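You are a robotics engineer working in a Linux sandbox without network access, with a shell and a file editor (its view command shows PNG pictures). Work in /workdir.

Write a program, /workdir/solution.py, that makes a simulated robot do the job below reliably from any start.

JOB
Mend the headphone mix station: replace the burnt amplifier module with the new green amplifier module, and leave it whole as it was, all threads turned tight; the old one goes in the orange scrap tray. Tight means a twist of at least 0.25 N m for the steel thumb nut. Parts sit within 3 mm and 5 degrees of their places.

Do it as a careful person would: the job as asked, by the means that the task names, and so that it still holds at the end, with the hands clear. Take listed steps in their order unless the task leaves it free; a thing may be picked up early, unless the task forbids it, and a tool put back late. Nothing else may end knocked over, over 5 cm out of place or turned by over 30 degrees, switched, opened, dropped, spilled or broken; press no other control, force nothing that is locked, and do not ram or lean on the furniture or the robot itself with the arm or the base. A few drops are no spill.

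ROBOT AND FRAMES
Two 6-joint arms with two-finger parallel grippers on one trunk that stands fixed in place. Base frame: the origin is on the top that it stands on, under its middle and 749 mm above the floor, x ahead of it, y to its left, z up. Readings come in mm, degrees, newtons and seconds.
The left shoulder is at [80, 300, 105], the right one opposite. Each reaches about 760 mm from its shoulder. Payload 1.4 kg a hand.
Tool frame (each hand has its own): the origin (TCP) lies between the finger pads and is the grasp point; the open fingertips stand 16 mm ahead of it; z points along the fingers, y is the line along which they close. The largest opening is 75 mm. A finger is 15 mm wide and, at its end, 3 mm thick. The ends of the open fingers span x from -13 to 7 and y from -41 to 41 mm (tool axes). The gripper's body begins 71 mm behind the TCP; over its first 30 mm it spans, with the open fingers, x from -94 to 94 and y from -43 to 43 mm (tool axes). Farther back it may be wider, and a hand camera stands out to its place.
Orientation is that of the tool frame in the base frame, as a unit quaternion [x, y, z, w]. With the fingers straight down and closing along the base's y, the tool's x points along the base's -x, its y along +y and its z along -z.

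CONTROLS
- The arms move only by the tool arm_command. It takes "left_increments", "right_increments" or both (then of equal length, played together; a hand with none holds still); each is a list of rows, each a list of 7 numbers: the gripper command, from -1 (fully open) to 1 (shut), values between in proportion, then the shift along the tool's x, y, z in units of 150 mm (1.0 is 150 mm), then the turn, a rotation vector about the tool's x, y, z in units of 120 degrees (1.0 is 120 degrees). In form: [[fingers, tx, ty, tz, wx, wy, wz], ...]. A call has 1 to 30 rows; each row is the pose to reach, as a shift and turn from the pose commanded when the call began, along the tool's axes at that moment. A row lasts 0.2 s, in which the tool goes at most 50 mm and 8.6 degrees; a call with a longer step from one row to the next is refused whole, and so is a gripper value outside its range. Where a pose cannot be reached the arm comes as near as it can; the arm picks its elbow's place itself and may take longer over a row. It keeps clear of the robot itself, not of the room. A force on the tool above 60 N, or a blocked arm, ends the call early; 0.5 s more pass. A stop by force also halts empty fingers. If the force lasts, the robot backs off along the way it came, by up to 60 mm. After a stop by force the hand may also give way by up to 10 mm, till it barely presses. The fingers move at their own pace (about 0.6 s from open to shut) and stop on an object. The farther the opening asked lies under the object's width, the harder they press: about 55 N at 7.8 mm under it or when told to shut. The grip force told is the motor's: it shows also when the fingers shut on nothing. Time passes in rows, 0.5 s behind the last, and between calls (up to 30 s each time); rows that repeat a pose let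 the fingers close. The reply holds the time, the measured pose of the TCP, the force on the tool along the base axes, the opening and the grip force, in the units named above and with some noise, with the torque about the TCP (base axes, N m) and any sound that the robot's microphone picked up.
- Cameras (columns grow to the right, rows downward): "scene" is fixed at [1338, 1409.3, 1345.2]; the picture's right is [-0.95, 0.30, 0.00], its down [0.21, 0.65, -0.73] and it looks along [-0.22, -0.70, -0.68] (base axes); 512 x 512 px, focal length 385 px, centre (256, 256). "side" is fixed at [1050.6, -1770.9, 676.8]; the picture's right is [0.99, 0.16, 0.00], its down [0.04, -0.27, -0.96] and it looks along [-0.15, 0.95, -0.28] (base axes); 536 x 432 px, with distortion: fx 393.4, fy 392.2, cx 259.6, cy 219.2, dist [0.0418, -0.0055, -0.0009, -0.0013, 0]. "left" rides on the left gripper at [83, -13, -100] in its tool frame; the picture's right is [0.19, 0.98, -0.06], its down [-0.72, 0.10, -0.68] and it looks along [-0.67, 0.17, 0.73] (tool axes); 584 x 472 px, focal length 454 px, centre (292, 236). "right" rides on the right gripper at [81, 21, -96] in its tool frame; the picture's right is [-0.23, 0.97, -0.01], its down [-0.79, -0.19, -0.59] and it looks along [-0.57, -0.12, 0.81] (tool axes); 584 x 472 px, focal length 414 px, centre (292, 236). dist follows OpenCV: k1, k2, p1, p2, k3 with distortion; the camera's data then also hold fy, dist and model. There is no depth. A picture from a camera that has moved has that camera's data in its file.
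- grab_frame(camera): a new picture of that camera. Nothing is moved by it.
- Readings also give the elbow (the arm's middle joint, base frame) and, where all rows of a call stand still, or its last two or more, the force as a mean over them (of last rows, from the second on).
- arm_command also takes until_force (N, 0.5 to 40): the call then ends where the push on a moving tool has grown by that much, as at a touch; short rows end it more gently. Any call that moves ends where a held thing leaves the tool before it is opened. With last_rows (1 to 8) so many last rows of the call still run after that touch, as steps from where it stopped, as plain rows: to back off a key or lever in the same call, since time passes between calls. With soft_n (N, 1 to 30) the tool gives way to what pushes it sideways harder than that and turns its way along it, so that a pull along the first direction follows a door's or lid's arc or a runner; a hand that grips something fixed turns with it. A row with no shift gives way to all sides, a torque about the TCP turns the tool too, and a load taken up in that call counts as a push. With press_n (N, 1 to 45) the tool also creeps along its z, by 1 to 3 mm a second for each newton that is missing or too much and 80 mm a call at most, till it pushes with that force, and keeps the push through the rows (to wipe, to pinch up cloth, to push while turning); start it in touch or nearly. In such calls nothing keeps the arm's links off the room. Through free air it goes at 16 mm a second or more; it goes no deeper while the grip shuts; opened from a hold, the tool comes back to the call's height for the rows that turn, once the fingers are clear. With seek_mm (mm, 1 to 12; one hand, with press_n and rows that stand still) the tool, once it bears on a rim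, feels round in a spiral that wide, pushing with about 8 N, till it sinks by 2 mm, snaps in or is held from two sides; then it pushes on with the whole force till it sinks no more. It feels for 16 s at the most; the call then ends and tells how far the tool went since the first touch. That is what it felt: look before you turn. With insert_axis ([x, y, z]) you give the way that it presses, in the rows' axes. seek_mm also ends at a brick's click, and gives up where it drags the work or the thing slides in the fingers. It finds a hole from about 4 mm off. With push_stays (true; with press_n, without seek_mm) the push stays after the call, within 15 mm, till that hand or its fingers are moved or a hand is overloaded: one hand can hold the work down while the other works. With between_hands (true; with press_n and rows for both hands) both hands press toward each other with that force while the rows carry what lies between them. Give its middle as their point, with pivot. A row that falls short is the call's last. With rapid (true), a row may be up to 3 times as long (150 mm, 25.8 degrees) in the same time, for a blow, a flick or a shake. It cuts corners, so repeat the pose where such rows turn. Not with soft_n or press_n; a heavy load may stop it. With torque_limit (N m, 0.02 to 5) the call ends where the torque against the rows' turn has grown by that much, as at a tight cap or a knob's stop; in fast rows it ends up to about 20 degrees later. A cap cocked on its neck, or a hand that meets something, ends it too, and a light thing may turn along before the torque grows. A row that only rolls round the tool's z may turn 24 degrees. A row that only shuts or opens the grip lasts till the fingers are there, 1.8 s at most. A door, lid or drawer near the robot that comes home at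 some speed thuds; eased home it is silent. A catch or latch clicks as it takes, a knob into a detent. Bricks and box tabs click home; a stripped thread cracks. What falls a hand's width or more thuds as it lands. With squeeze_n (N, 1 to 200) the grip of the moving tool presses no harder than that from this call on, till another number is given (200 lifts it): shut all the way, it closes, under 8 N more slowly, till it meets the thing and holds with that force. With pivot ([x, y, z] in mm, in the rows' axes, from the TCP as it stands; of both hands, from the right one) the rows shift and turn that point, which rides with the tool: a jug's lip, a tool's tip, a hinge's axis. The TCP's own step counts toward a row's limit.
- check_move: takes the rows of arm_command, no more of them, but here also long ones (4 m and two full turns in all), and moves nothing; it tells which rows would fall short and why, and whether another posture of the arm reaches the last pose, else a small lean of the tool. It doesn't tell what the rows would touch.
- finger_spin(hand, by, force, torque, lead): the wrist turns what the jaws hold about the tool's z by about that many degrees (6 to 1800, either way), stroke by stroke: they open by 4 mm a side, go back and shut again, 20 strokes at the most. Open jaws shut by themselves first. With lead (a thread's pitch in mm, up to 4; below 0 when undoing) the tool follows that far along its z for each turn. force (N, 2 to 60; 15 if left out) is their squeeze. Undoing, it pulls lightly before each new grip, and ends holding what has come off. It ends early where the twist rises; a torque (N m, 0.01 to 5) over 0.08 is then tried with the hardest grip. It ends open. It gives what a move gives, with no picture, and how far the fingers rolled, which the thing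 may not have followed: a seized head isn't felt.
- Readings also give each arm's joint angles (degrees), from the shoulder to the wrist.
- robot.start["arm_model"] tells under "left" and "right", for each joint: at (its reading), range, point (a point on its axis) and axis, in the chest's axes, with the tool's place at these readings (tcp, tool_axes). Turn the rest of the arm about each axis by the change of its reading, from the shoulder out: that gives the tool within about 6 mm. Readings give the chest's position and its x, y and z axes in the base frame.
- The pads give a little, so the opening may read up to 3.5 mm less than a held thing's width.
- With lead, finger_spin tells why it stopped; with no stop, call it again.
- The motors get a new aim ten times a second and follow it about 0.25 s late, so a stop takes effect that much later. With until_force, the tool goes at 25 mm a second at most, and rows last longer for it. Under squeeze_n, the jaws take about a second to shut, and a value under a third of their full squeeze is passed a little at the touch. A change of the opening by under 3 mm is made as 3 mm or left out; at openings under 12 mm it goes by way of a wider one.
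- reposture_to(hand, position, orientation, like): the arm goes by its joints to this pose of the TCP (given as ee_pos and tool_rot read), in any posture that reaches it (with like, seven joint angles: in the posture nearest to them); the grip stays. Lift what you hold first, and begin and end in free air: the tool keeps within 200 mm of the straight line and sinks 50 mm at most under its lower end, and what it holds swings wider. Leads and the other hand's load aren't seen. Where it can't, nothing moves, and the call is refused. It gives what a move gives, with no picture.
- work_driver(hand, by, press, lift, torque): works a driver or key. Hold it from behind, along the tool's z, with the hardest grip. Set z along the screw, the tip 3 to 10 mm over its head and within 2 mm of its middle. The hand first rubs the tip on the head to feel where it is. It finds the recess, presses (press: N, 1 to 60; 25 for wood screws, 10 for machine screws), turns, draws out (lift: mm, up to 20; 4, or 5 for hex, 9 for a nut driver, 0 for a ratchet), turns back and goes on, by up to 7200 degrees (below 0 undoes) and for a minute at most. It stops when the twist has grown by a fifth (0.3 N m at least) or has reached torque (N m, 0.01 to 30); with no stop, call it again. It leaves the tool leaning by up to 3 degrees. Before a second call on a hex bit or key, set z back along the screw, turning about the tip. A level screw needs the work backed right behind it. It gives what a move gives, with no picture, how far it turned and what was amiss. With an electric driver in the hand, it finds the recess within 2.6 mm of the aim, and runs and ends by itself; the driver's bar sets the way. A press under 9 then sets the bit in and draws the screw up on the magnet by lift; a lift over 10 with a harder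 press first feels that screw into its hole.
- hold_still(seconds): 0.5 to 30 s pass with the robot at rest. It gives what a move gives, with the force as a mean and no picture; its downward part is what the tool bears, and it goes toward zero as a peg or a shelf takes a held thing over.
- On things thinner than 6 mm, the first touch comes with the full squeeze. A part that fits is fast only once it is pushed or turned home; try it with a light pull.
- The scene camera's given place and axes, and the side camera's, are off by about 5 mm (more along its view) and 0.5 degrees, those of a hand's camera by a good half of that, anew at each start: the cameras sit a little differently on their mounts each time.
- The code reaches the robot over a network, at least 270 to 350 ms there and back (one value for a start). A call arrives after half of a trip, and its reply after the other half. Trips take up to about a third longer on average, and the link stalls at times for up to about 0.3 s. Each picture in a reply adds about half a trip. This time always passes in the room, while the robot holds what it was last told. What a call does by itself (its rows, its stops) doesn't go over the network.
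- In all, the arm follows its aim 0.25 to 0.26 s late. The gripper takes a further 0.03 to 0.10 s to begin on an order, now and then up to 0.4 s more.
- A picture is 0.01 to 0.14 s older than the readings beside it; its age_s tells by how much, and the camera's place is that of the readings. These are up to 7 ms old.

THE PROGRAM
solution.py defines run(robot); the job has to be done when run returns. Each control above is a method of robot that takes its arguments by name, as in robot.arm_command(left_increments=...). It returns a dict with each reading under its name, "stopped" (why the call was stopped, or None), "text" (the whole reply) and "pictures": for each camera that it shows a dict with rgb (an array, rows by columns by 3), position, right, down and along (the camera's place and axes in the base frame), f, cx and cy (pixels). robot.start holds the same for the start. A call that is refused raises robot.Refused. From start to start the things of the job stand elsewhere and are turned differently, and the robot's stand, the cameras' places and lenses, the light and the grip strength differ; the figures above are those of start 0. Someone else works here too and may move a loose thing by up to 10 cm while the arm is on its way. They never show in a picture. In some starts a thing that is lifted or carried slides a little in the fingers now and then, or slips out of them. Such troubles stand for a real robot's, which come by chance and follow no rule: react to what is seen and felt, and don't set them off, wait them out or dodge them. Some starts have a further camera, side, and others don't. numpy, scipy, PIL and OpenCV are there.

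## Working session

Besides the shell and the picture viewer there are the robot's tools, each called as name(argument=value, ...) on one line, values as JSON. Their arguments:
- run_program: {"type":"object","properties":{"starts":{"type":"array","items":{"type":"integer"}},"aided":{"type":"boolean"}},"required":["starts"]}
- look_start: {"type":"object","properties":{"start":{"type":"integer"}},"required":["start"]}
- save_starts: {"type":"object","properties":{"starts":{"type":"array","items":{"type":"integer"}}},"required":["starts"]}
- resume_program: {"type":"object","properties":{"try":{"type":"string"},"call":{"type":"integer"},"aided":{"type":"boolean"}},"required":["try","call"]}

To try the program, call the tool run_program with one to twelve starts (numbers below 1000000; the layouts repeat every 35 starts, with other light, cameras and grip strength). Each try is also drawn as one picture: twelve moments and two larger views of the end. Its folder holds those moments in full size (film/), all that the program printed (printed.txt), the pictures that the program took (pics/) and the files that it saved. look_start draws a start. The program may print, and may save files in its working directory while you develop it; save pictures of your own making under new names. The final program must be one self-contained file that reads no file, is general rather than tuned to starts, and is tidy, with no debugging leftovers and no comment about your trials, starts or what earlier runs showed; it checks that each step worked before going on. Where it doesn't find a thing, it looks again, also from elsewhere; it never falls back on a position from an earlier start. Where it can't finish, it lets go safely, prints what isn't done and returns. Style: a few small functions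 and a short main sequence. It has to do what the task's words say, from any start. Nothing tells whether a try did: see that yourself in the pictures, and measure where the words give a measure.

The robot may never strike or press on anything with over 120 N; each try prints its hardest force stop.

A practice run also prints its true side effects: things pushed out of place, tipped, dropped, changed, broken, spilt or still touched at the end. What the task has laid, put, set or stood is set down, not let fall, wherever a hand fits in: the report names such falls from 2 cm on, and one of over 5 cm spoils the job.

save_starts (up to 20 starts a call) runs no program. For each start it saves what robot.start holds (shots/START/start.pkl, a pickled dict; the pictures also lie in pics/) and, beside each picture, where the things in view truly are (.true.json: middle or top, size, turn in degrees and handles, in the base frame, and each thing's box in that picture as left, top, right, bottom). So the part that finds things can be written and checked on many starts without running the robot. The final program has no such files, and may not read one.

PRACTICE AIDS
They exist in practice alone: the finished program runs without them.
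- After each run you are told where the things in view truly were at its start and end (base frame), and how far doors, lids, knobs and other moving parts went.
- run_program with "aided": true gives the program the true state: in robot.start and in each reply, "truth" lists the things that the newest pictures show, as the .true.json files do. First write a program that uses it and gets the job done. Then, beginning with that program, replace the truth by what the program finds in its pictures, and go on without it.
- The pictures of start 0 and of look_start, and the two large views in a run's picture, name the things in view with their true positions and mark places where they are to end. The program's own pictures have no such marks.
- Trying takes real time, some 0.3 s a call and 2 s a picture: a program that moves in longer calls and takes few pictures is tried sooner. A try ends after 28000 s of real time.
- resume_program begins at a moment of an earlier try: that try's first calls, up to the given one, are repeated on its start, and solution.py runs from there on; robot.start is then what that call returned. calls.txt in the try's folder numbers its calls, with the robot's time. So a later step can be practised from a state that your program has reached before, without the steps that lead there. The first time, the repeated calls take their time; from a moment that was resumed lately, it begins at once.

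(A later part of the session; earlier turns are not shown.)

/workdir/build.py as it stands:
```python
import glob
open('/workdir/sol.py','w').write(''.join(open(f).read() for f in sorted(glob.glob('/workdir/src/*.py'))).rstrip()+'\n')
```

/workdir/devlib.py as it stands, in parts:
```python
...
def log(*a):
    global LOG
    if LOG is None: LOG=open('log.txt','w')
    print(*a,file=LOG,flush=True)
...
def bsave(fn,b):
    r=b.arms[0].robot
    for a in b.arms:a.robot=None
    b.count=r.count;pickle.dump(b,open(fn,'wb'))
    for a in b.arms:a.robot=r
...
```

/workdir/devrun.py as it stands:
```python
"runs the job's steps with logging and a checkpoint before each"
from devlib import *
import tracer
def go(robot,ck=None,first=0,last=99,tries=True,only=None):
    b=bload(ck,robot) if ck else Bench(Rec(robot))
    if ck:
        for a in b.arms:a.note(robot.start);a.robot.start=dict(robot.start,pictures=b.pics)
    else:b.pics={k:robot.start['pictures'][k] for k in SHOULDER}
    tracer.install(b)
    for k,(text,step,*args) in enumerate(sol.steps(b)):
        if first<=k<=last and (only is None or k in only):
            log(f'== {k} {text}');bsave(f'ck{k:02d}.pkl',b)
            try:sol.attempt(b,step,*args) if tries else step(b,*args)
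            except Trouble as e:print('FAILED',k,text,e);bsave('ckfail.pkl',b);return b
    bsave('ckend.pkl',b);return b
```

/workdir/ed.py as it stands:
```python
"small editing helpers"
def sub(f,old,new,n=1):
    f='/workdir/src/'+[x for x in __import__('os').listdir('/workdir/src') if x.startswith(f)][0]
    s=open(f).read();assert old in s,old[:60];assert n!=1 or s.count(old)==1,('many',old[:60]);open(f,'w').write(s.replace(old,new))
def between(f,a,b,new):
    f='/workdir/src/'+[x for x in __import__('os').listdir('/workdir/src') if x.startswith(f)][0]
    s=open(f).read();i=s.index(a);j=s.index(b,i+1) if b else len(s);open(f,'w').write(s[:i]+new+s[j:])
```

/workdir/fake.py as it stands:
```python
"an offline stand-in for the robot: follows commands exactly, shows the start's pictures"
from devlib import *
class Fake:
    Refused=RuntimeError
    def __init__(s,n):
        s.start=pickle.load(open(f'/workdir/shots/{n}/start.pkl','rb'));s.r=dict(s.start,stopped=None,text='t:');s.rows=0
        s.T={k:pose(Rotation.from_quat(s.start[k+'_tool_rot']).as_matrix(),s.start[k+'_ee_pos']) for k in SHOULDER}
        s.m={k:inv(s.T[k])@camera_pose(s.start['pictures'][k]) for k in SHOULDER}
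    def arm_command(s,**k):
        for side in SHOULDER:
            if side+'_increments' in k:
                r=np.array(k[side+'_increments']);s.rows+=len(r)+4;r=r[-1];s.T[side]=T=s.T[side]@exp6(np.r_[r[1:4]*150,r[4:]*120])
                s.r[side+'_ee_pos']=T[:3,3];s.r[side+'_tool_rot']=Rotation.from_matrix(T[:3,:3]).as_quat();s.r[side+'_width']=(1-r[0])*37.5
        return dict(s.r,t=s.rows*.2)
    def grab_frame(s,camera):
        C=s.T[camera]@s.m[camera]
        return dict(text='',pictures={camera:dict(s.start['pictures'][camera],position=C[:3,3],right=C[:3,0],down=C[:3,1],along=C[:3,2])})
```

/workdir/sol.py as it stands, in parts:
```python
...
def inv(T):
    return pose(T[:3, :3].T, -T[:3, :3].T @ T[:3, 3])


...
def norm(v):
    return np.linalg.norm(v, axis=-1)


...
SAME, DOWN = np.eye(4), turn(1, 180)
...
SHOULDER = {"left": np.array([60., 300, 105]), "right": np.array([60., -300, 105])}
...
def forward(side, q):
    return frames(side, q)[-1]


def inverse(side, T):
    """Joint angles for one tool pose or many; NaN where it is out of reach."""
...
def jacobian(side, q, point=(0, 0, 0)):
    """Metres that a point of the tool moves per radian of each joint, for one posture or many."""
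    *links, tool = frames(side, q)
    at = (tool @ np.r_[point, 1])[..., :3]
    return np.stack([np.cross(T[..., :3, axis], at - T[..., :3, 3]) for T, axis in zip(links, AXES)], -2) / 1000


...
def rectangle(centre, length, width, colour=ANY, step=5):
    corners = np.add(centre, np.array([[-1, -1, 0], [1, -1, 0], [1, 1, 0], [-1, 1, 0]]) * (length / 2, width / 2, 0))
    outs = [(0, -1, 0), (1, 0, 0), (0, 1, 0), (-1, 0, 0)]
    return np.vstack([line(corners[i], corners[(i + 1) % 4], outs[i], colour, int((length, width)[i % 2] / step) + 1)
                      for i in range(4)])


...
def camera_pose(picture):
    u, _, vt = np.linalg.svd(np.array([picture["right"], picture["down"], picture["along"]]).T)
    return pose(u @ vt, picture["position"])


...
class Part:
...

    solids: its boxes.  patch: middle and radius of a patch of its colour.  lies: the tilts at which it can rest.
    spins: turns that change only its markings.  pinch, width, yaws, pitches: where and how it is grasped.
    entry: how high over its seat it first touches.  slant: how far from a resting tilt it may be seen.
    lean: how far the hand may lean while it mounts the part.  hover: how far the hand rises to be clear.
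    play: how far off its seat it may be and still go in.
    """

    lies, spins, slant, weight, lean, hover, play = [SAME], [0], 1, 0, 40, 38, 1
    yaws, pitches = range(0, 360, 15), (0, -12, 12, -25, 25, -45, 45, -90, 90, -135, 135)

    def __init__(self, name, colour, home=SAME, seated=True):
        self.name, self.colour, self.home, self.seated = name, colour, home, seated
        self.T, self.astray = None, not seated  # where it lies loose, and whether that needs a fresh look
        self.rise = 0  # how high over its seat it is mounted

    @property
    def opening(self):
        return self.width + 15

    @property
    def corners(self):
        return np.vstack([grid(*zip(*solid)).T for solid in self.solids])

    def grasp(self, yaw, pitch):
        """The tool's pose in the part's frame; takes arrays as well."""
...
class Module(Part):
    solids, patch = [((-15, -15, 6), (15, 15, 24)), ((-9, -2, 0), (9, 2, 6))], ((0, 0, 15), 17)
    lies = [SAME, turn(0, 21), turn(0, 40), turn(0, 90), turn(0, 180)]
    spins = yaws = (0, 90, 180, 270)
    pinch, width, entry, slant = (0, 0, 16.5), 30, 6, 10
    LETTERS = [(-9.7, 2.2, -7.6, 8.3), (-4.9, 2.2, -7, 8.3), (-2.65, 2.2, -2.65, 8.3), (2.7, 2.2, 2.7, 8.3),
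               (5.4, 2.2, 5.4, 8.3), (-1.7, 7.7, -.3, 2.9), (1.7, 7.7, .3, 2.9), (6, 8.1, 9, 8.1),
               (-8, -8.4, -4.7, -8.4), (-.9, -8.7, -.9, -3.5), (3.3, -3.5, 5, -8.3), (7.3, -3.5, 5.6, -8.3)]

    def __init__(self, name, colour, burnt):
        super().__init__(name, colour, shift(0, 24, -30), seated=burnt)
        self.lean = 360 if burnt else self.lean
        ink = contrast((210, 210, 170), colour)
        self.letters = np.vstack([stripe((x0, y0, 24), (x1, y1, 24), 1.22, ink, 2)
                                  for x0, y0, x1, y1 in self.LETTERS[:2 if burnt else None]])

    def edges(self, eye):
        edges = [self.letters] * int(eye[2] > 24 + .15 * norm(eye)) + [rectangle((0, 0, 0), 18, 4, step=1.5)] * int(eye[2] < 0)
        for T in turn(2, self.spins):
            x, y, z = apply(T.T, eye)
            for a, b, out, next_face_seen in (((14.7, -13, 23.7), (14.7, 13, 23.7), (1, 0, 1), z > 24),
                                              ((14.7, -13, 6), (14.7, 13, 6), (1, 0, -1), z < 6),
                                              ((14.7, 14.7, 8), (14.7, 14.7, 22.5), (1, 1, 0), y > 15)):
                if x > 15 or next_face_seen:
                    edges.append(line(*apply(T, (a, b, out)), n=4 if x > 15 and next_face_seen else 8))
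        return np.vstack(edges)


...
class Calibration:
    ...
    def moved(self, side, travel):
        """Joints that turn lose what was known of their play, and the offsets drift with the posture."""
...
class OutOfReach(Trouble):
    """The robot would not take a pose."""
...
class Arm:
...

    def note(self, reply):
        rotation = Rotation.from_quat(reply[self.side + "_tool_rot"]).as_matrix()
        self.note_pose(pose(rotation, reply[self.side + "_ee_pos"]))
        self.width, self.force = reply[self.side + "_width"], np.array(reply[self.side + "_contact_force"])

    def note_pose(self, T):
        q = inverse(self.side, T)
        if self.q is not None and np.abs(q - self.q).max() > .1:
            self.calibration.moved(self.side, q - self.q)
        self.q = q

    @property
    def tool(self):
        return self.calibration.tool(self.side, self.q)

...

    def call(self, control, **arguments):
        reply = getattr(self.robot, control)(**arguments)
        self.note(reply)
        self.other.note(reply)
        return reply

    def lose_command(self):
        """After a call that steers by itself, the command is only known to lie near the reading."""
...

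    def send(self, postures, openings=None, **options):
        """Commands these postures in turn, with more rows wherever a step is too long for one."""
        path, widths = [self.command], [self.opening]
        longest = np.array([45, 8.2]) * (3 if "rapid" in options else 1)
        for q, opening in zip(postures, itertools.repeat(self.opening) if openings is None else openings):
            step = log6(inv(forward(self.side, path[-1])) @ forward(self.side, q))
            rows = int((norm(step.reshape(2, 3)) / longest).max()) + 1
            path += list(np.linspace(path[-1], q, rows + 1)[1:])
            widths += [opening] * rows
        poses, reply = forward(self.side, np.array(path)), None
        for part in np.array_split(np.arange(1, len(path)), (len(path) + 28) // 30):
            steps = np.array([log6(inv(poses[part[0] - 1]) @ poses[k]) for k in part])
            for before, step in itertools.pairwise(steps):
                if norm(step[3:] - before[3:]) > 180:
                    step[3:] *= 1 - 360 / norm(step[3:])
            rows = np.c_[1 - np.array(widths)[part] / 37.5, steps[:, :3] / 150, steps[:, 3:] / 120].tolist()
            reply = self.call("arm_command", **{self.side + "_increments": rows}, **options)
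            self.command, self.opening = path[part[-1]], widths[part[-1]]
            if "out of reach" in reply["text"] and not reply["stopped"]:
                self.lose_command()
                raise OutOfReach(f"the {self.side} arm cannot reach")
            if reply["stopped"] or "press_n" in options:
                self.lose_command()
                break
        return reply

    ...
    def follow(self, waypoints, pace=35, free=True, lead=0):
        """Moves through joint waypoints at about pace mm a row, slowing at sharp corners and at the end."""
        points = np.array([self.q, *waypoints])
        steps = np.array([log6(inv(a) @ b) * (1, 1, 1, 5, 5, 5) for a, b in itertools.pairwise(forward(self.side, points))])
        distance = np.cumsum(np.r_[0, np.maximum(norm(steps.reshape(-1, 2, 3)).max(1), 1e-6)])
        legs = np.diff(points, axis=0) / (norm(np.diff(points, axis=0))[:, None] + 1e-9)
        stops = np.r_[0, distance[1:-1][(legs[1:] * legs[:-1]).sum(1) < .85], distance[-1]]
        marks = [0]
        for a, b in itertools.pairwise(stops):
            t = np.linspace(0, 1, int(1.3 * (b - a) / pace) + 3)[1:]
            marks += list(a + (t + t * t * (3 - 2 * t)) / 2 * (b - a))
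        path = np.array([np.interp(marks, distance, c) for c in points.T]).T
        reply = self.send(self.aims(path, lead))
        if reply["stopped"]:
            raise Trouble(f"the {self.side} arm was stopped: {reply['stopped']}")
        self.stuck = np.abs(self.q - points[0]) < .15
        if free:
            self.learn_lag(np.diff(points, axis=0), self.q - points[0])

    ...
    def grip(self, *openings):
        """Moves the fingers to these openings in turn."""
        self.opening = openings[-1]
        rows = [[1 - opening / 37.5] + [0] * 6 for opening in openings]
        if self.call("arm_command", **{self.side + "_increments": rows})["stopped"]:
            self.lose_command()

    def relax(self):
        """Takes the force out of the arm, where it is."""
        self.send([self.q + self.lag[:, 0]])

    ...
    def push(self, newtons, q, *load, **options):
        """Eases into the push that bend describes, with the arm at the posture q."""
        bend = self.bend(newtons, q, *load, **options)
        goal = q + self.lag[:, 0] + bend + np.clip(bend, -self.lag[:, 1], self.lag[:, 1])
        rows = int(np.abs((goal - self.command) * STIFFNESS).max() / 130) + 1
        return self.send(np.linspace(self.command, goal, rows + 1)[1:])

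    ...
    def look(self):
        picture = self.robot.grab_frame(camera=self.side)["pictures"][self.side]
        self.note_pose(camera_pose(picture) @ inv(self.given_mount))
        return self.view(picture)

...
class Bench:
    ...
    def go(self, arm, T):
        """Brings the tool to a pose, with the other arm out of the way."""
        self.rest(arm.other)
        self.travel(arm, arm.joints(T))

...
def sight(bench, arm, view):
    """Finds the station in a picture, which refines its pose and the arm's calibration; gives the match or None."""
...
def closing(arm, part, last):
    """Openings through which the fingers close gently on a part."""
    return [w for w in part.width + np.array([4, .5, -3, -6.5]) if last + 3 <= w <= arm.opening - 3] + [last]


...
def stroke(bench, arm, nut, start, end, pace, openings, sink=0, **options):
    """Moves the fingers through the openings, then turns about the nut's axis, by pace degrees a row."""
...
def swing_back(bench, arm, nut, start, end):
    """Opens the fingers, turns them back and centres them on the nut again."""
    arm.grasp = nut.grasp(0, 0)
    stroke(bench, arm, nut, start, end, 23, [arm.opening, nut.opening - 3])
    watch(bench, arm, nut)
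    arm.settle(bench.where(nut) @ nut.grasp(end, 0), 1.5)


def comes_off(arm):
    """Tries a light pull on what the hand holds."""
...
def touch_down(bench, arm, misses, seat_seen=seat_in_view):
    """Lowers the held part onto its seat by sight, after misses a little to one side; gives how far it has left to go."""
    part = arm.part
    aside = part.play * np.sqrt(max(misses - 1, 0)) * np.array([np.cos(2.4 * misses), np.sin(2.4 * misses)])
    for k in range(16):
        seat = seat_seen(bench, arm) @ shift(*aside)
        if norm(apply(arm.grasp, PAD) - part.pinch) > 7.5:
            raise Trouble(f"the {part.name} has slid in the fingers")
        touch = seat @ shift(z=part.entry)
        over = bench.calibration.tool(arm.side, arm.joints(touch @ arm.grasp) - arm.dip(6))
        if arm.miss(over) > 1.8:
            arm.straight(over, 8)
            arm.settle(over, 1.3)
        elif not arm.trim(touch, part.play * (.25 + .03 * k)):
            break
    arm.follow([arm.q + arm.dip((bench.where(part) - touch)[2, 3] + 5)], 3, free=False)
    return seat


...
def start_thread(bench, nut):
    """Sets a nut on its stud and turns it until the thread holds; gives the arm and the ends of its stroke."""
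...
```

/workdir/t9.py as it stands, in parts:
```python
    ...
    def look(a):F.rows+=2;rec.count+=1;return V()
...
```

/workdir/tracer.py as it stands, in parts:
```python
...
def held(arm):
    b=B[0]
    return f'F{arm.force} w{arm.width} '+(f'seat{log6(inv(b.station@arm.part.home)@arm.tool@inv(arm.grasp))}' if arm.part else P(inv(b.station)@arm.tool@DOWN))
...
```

```bash
cd /workdir && python - <<'E'
from ed import *
between('e','    def note(self','    @property\n    def tool','''    def note(self, reply):
        """Takes in the readings; the tool's position refines the rounded joint angles."""
        mirror = -np.sign(SHOULDER[self.side][1])
        q = (np.delete(reply[self.side + "_joint angles"], 2) - (0, 0, 0, 0, 90, 0)) * (mirror, 1, 1, 1, mirror, mirror)
        off = reply[self.side + "_ee_pos"] - forward(self.side, q)[:3, 3]
        self.note_posture(q + np.degrees(off @ np.linalg.pinv(1000 * jacobian(self.side, q))))
        self.width, self.force = reply[self.side + "_width"], np.array(reply[self.side + "_contact_force"])

    def note_posture(self, q):
        if self.q is not None and np.abs(q - self.q).max() > .1:
            self.calibration.moved(self.side, q - self.q)
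        self.q = q

''')
sub('e','''        self.note_pose(camera_pose(picture) @ inv(self.given_mount))
''','''        read = camera_pose(picture) @ inv(self.given_mount)
        if norm((read - forward(self.side, self.q))[:3, 3]) > 1:
            self.note_posture(inverse(self.side, read))
''')
between('e','    def call(self','    def send(self','''    def call(self, rows, **options):
        reply = self.robot.arm_command(**{self.side + "_increments": rows}, **options)
        self.note(reply)
        self.other.note(reply)
        if reply["stopped"] or "out of reach" in reply["text"]:  # the robot has set the command to the reading
            self.command = self.q
            self.lag_spread[:, 0, 0] += .3 ** 2
            if not reply["stopped"]:
                raise OutOfReach(f"the {self.side} arm cannot reach")
        return reply

''')
between('e','            reply = self.call("arm_command"','        return reply\n\n    def bend','''            self.command, self.opening = path[part[-1]], widths[part[-1]]
            if (reply := self.call(rows, **options))["stopped"]:
                break
''')
between('e','        rows = [[1 - opening / 37.5]','    def relax','''        self.call([[1 - opening / 37.5] + [0] * 6 for opening in openings])

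''')
sub('e','self.stuck = np.abs(self.q - points[0]) < .15','self.stuck = np.abs(self.q - points[0]) < .13')
sub('c','pinch, width, entry, slant = (0, 0, 16.5), 30, 6, 10','pinch, width, entry, slant, play = (0, 0, 16.5), 30, 5, 10, .45')
sub('c','((-9, -2, 0), (9, 2, 6))]','((-10, -3, 0), (10, 3, 6))]')
sub('c','rectangle((0, 0, 0), 18, 4, step=1.5)','rectangle((0, 0, 0), 20, 6, step=1.5)')
sub('c','[SAME], [0], 1, 0, 40, 38, 1','[SAME], [0], 1, 0, 40, 38, .8')
sub('i','part.play * (.25 + .03 * k)','.15 + .15 * part.play + .02 * k')
E
python build.py && cat > solution.py <<'E'
import sys;sys.path.insert(0,'/workdir')
from devrun import *
def run(robot):
    b=go(robot,'/workdir/runs/042_start3/ck14.pkl',first=99);nut=b.nuts[0]
    arm,low,high,yaw=sol.start_thread(b,nut)
    nut.seated,nut.rise=True,6.3;bsave('cka.pkl',b)
    arm.push(3,arm.q);sol.sight(b,arm,arm.look());log(tracer.held(arm))
    if high>yaw:sol.stroke(b,arm,nut,yaw,high,10,[0],sink=5)
    sol.stroke(b,arm,nut,high,low,10,[0],sink=5);sol.sight(b,arm,arm.look());log(tracer.held(arm))
    if sol.comes_off(arm):return log('came off')
    for k in range(14):
        sol.swing_back(b,arm,nut,low,high);bsave(f'cks{k}.pkl',b)
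        r=sol.stroke(b,arm,nut,high,low,14 if k<7 else 5,closing(arm,nut,19),torque_limit=.2);log(k,r[arm.side+'_torque'],r[arm.side+'_gripper_force'],nut.rise)
        if r['stopped']:break
    sol.sight(b,arm,arm.look());bsave('ckb.pkl',b)
E
sed -i "s/s.r\[side+'_width'\]=(1-r\[0\])\*37.5/s.r[side+'_width']=(1-r[0])*37.5;m=1 if side=='right' else -1;s.r[side+'_joint angles']=np.insert(inverse(side,T)*(m,1,1,1,m,m)+(0,0,0,0,90,0),2,0)/" fake.py
export OMP_NUM_THREADS=1 OPENBLAS_NUM_THREADS=1; python -c "import solution"; grep -n "lose_command\|note_pose\b" sol.py; python t9.py 3
```

```text
3 0 51 44 46 45 45 124 119 26 79 43 63 0 0 44 33 36 35 42 total 875 cpu 32
```

```bash
cd /workdir && ls && cat solution.py && wc -l src/*.py && ls runs | tail -20
```

```text
__pycache__
build.py
cal.py
cal2.py
cal3.py
dev.py
devlib.py
devrun.py
ed.py
err.py
exp_nut.py
fake.py
fing.py
fitcase.py
fitmod.py
fitsmall.py
geo.py
guard.py
guardfit.py
jl.py
lab.py
lag.py
lv.py
m.py
mont.py
old
own.py
pics
pl.py
plan_test.py
runs
shots
sol.py
solution.py
src
stairs.pkl
start0
stiff.py
t1.py
t2.py
t3.py
t4.py
t5.py
t6.py
t7.py
t8.py
t9.py
tab.py
tab2.py
tracer.py
v
vis.py
import sys;sys.path.insert(0,'/workdir')
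from devrun import *
def run(robot):
    b=go(robot,'/workdir/runs/042_start3/ck14.pkl',first=99);nut=b.nuts[0]
    arm,low,high,yaw=sol.start_thread(b,nut)
    nut.seated,nut.rise=True,6.3;bsave('cka.pkl',b)
    arm.push(3,arm.q);sol.sight(b,arm,arm.look());log(tracer.held(arm))
    if high>yaw:sol.stroke(b,arm,nut,yaw,high,10,[0],sink=5)
    sol.stroke(b,arm,nut,high,low,10,[0],sink=5);sol.sight(b,arm,arm.look());log(tracer.held(arm))
    if sol.comes_off(arm):return log('came off')
    for k in range(14):
        sol.swing_back(b,arm,nut,low,high);bsave(f'cks{k}.pkl',b)
        r=sol.stroke(b,arm,nut,high,low,14 if k<7 else 5,closing(arm,nut,19),torque_limit=.2);log(k,r[arm.side+'_torque'],r[arm.side+'_gripper_force'],nut.rise)
        if r['stopped']:break
    sol.sight(b,arm,arm.look());bsave('ckb.pkl',b)
  137 src/a_geometry.py
  253 src/b_vision.py
  197 src/c_parts.py
   63 src/d_calibration.py
  271 src/e_arm.py
  145 src/f_bench.py
  190 src/g_seeing.py
  141 src/h_planning.py
  320 src/i_handling.py
   50 src/j_job.py
 1767 total
036_start2
036_start3
036_start4
036_start5
036_start7
036_start9
037_start1
037_start13
037_start23
037_start36
037_start5
038_start2
038_start9
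039_start2
039_start3
039_start5
039_start9
040_start5
041_start5
042_start3
```

```bash
cd /workdir && cat src/e_arm.py
```

```text
# ------------------------------------------------------------------ the arms


class Trouble(Exception):
    """A step did not work."""


class OutOfReach(Trouble):
    """The robot would not take a pose."""


def above(T, height):
    """A pose of the tool, moved upward within the plane of the fingers."""
    up = (0, 0, 1) - T[:3, 1] * T[2, 1]
    return shift(*height * up / norm(up)) @ T


class Arm:
    """One arm, driven by its joints so that their friction and softness can be allowed for."""

    def __init__(self, robot, side, calibration):
        self.robot, self.side, self.calibration = robot, side, calibration
        self.other = self.q = self.table_hue = None
        self.part = self.grasp = None  # what it holds, and the tool's pose in that part's frame
        self.note(robot.start)
        self.command, self.opening, self.stuck = self.q, 75.0, False
        self.given_mount = inv(forward(side, self.q)) @ camera_pose(robot.start["pictures"][side])
        self.mount = self.given_mount
        # Each joint trails its command by an offset plus a friction band in the direction of travel.
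        self.lag = np.c_[np.zeros(6), [.2, .65, .45, .55, .45, .3]]
        self.lag_spread = np.tile(np.diag([.5, .2]) ** 2, (6, 1, 1))

    def note(self, reply):
        """Takes in the readings; the tool's position refines the rounded joint angles."""
        mirror = -np.sign(SHOULDER[self.side][1])
        q = (np.delete(reply[self.side + "_joint angles"], 2) - (0, 0, 0, 0, 90, 0)) * (mirror, 1, 1, 1, mirror, mirror)
        off = reply[self.side + "_ee_pos"] - forward(self.side, q)[:3, 3]
        self.note_posture(q + np.degrees(off @ np.linalg.pinv(1000 * jacobian(self.side, q))))
        self.width, self.force = reply[self.side + "_width"], np.array(reply[self.side + "_contact_force"])

    def note_posture(self, q):
        if self.q is not None and np.abs(q - self.q).max() > .1:
            self.calibration.moved(self.side, q - self.q)
        self.q = q

    @property
    def tool(self):
        return self.calibration.tool(self.side, self.q)

    @property
    def holds(self):
        return self.part is not None and self.width > self.part.width - 7 > self.opening - 3

    def joints(self, T):
        return self.calibration.joints(self.side, T)

    def call(self, rows, **options):
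        reply = self.robot.arm_command(**{self.side + "_increments": rows}, **options)
        self.note(reply)
        self.other.note(reply)
        if reply["stopped"] or "out of reach" in reply["text"]:  # the robot has set the command to the reading
            self.command = self.q
            self.lag_spread[:, 0, 0] += .3 ** 2
            if not reply["stopped"]:
                raise OutOfReach(f"the {self.side} arm cannot reach")
        return reply

    def send(self, postures, openings=None, **options):
        """Commands these postures in turn, with more rows wherever a step is too long for one."""
        path, widths = [self.command], [self.opening]
        longest = np.array([45, 8.2]) * (3 if "rapid" in options else 1)
        for q, opening in zip(postures, itertools.repeat(self.opening) if openings is None else openings):
            step = log6(inv(forward(self.side, path[-1])) @ forward(self.side, q))
            rows = int((norm(step.reshape(2, 3)) / longest).max()) + 1
            path += list(np.linspace(path[-1], q, rows + 1)[1:])
            widths += [opening] * rows
        poses, reply = forward(self.side, np.array(path)), None
        for part in np.array_split(np.arange(1, len(path)), (len(path) + 28) // 30):
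            steps = np.array([log6(inv(poses[part[0] - 1]) @ poses[k]) for k in part])
            for before, step in itertools.pairwise(steps):
                if norm(step[3:] - before[3:]) > 180:
                    step[3:] *= 1 - 360 / norm(step[3:])
            rows = np.c_[1 - np.array(widths)[part] / 37.5, steps[:, :3] / 150, steps[:, 3:] / 120].tolist()
            self.command, self.opening = path[part[-1]], widths[part[-1]]
            if (reply := self.call(rows, **options))["stopped"]:
                break
        return reply

    def bend(self, newtons, q, point=None, recoil_upright=False):
        """How far the joints give while a point of the tool, or the held part, pushes down (or pulls up).

        With recoil_upright the force leans a little, so that a sudden release sends the tool straight up.
        """
        J = jacobian(self.side, q, inv(self.grasp)[:3, 3] if point is None else point)
        force = (np.linalg.inv(np.swapaxes(J, -1, -2) / STIFFNESS @ J) if recoil_upright else np.eye(3))[..., 2:]
        return np.degrees(-newtons * (J @ force)[..., 0] / force[..., 2, :] / STIFFNESS)

    def sag(self, q):
        """How far the command has to lie off a posture in which the arm rests with what it holds."""
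        return self.lag[:, 0] + (self.bend(-self.part.weight, q) if self.part else 0)

    def aims(self, path, lead=0):
        """The commands under which the joints follow a path, from its second posture on."""
        way = np.sign(np.diff(path, axis=0)) * (np.ptp(path, axis=0) > .04)
        return path[1:] + self.sag(path[1:]) + np.maximum(.9 * self.lag[:, 1], lead * way) * way

    def follow(self, waypoints, pace=35, free=True, lead=0):
        """Moves through joint waypoints at about pace mm a row, slowing at sharp corners and at the end."""
        points = np.array([self.q, *waypoints])
        steps = np.array([log6(inv(a) @ b) * (1, 1, 1, 5, 5, 5) for a, b in itertools.pairwise(forward(self.side, points))])
        distance = np.cumsum(np.r_[0, np.maximum(norm(steps.reshape(-1, 2, 3)).max(1), 1e-6)])
        legs = np.diff(points, axis=0) / (norm(np.diff(points, axis=0))[:, None] + 1e-9)
        stops = np.r_[0, distance[1:-1][(legs[1:] * legs[:-1]).sum(1) < .85], distance[-1]]
        marks = [0]
        for a, b in itertools.pairwise(stops):
            t = np.linspace(0, 1, int(1.3 * (b - a) / pace) + 3)[1:]
            marks += list(a + (t + t * t * (3 - 2 * t)) / 2 * (b - a))
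        path = np.array([np.interp(marks, distance, c) for c in points.T]).T
        reply = self.send(self.aims(path, lead))
        if reply["stopped"]:
            raise Trouble(f"the {self.side} arm was stopped: {reply['stopped']}")
        self.stuck = np.abs(self.q - points[0]) < .13
        if free:
            self.learn_lag(np.diff(points, axis=0), self.q - points[0])

    def learn_lag(self, legs, moved):
        """Learns from how far each joint has stopped behind its command."""
        self.lag_spread[:, 0, 0] += 2e-4 * np.abs(legs).sum(0).max() + 1e-3
        self.lag_spread[:, 1, 1] += 2e-4
        way = np.sign(np.where(self.stuck | (len(legs) > 1), legs[-1] * (np.abs(legs[-1]) > .04), moved))
        for k in np.flatnonzero(way):
            h, P = np.array([1, way[k]]), self.lag_spread[k]
            surprise = (self.command - self.q - self.sag(self.q))[k] - way[k] * self.lag[k, 1]
            if not self.stuck[k] or surprise * way[k] > 0:
                gain = P @ h / (h @ P @ h + .14 ** 2)
                self.lag[k] += gain * surprise
                self.lag_spread[k] = P - np.outer(gain, h @ P)
        self.lag[:, 1] = self.lag[:, 1].clip(.05, 2.5)

    def straight(self, T, pace=12, free=True):
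        """Moves the tool along a straight line."""
        start = self.tool
        step = log6(inv(start) @ T)
        shares = np.linspace(0, 1, int(max(norm(step[:3]) / 25, norm(step[3:]) / 8)) + 2)[1:]
        waypoints = self.joints(np.array([start @ exp6(share * step) for share in shares]))
        if slack(waypoints).min() < -12 or np.any((waypoints < LOWER - 1.5) | (waypoints > UPPER + 1.5)):
            raise OutOfReach(f"the {self.side} arm cannot reach")
        self.follow(waypoints, pace, free)

    def miss(self, T):
        """How far the tool is from a pose; height and angles count less than level distance."""
        off = (self.tool - T)[:3, 3]
        return max(norm(off[:2]), .5 * abs(off[2]), .7 * norm(log6(inv(self.tool) @ T)[3:]))

    def nudge(self, off, tolerance):
        """Turns the joints that are off by more than matters, if any; one that has stuck is led further than before."""
        if not np.isfinite(off).all():
            raise OutOfReach(f"the {self.side} arm cannot reach")
        off = off * (np.abs(off) * np.maximum(np.radians(1000 * norm(jacobian(self.side, self.q))), 1) > tolerance)
        if off.any():
            self.follow([self.q + off], lead=self.stuck * (self.command - self.q - self.sag(self.q)))
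        return off.any()

    def settle(self, T, tolerance):
        for _ in range(5):
            if self.miss(T) > tolerance:
                self.nudge(self.joints(T) - self.q, .35 * tolerance)

    def dip(self, depth):
        """The turn of the shoulder alone that lowers the tool this far."""
        return np.eye(6)[1] * np.degrees(-depth / 1000 / jacobian(self.side, self.q)[1, 2])

    def trim(self, T, tolerance):
        """Corrects the wrist, if need be, so that a dip brings the held part to a pose."""
        held = self.tool @ inv(self.grasp)
        J = jacobian(self.side, self.q, inv(self.grasp)[:3, 3])[[1, 3, 4]]
        _, pitch, swing = np.degrees(np.linalg.solve(1000 * J.T, (T - held)[:3, 3]))
        return self.nudge(np.array([0, 0, 0, pitch, swing, yaw_of(inv(self.tool) @ T @ self.grasp)]), tolerance)

    def grip(self, *openings):
        """Moves the fingers to these openings in turn."""
        self.opening = openings[-1]
        self.call([[1 - opening / 37.5] + [0] * 6 for opening in openings])

    def relax(self):
        """Takes the force out of the arm, where it is."""
        self.send([self.q + self.lag[:, 0]])

    def rise(self, height, free=True):
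        """Lifts the tool by this much, or by as much as is in reach."""
        for share in (1, .7, .4):
            with contextlib.suppress(OutOfReach):
                return self.straight(shift(z=share * height) @ self.tool, free=free)

    def push(self, newtons, q, *load, **options):
        """Eases into the push that bend describes, with the arm at the posture q."""
        bend = self.bend(newtons, q, *load, **options)
        goal = q + self.lag[:, 0] + bend + np.clip(bend, -self.lag[:, 1], self.lag[:, 1])
        rows = int(np.abs((goal - self.command) * STIFFNESS).max() / 130) + 1
        return self.send(np.linspace(self.command, goal, rows + 1)[1:])

    def view(self, picture):
        view = View(picture, self.tool @ self.mount)
        for hull in finger_hulls(self.width):
            view.cover(apply(self.tool, hull))
        return view

    def look(self):
        picture = self.robot.grab_frame(camera=self.side)["pictures"][self.side]
        read = camera_pose(picture) @ inv(self.given_mount)
        if norm((read - forward(self.side, self.q))[:3, 3]) > 1:
            self.note_posture(inverse(self.side, read))
        return self.view(picture)

    def find_camera(self, views):
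        """Finds the camera's true place on the hand from the outlines of the fingers."""
        model, matches = finger_edges(self.width), []
        for view in [View(view.picture, self.given_mount) for view in views]:
            matches.append(view.fit(model, view.slide(model, SAME, 24)[1], [3, 3, 3, .05, .05, .05], (10, 8, 5, 3, 3), SAME))
        best = sorted(matches, key=lambda match: match.share)[-3:]
        self.mount = shift(*-np.median([match.T[:3, 3] for match in best], 0)) @ self.given_mount


# Spheres (x, y, z, radius) that fill a finger, the hand and the links down to the shoulder.
FINGER = np.array([(x, y, z, r) for z, y, r, xs in (
    (12.5, 1, 3.3, (-4, 3.5)), (4, 2, 3.5, (-10, -3, 3.5)), (-5, 3, 4, (-16, -6, 3)), (-15, 4, 5, (-23, -10, 2)),
    (-28, 7, 8, (-31, -16, 0)), (-46, 11, 12, (-48, -27, -5)), (-60, 13, 14, (-76, -50, -28, -6))) for x in xs])
HAND = np.array([(x, y, -84, 17) for x in (-78, -45, -10) for y in (-28, 0, 28)]
                + [(-44, 0, z, 31) for z in (-112, -140, -166)] + [(x, 0, -105, 17) for x in (-5, 22, 48)])
LINK_SPHERES = {3: np.array([(-67, 0, 84, 35), (-67, 0, 54, 35), (0, 0, 26, 45)]),
                2: np.array([(-53, 0, 245, 50), (-56, 0, 180, 38), (-56, 0, 125, 40), (-35, 0, 65, 58), (0, 0, 5, 60)]),
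                1: np.array([(0, 0, 205, 46), (0, 0, 150, 46), (0, 0, 90, 46), (0, 0, 35, 48), (0, 0, -20, 56)])}


def spheres(arm, q, width=None, true=True):
    """Centres and radii of the spheres that fill the arm, for one posture or many.

    With a width the hand is empty and that far open; else it is as now, with what it holds.
    They lie where the arm truly is, or else where the robot's own collision guard takes it to be.
    """
    laden, width = width is None, arm.width if width is None else width
    F = frames(arm.side, q + true * arm.calibration.x[Calibration.PLACE[arm.side][:6]])
    groups = [(F[6], (FINGER + (0, width / 2, 0, 0)) * (1, s, 1, 1)) for s in (-1, 1)]
    groups += [(F[6], np.vstack([HAND, [*(arm.mount[:3, 3] + (-3, 0, -8)), 26]]))]
    for low, high in arm.part.solids[:1] if arm.part and laden else ():
        points = grid(*[np.linspace(a, b, int((b - a) / 32) + 2) for a, b in zip(low, high)]).T
        groups.append((F[6], np.c_[apply(inv(arm.grasp), points), np.full(len(points), 2)]))
    groups += [(F[k], balls) for k, balls in LINK_SPHERES.items()]
    centres = [balls[:, :3] @ np.swapaxes(T[..., :3, :3], -1, -2) + T[..., None, :3, 3] for T, balls in groups]
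    return np.concatenate(centres, -2), np.concatenate([balls[:, 3] for _, balls in groups])


def gap_to_boxes(centres, radii, boxes):
    """Least distance from the spheres to boxes (pose of the middle, half sizes)."""
    gap = np.full(centres.shape[:-2], 999.)
    for T, half in boxes:
        outside = np.abs(apply(inv(T), centres)) - half
        gap = np.minimum(gap, (norm(np.maximum(outside, 0)) + np.minimum(outside.max(-1), 0) - radii).min(-1))
    return gap


def gap_to_spheres(centres, radii, others, other_radii):
    square = (centres ** 2).sum(-1)[..., None] + (others ** 2).sum(-1)[..., None, :] - 2 * centres @ np.swapaxes(others, -1, -2)
    return (np.sqrt(np.maximum(square, 0)) - radii[:, None] - other_radii).min((-1, -2))


def gap_to_itself(centres, radii):
    """Least distance of the hand from its own upper arm."""
    return gap_to_spheres(centres[..., :-13, :], radii[:-13], centres[..., -5:, :], radii[-5:])
```

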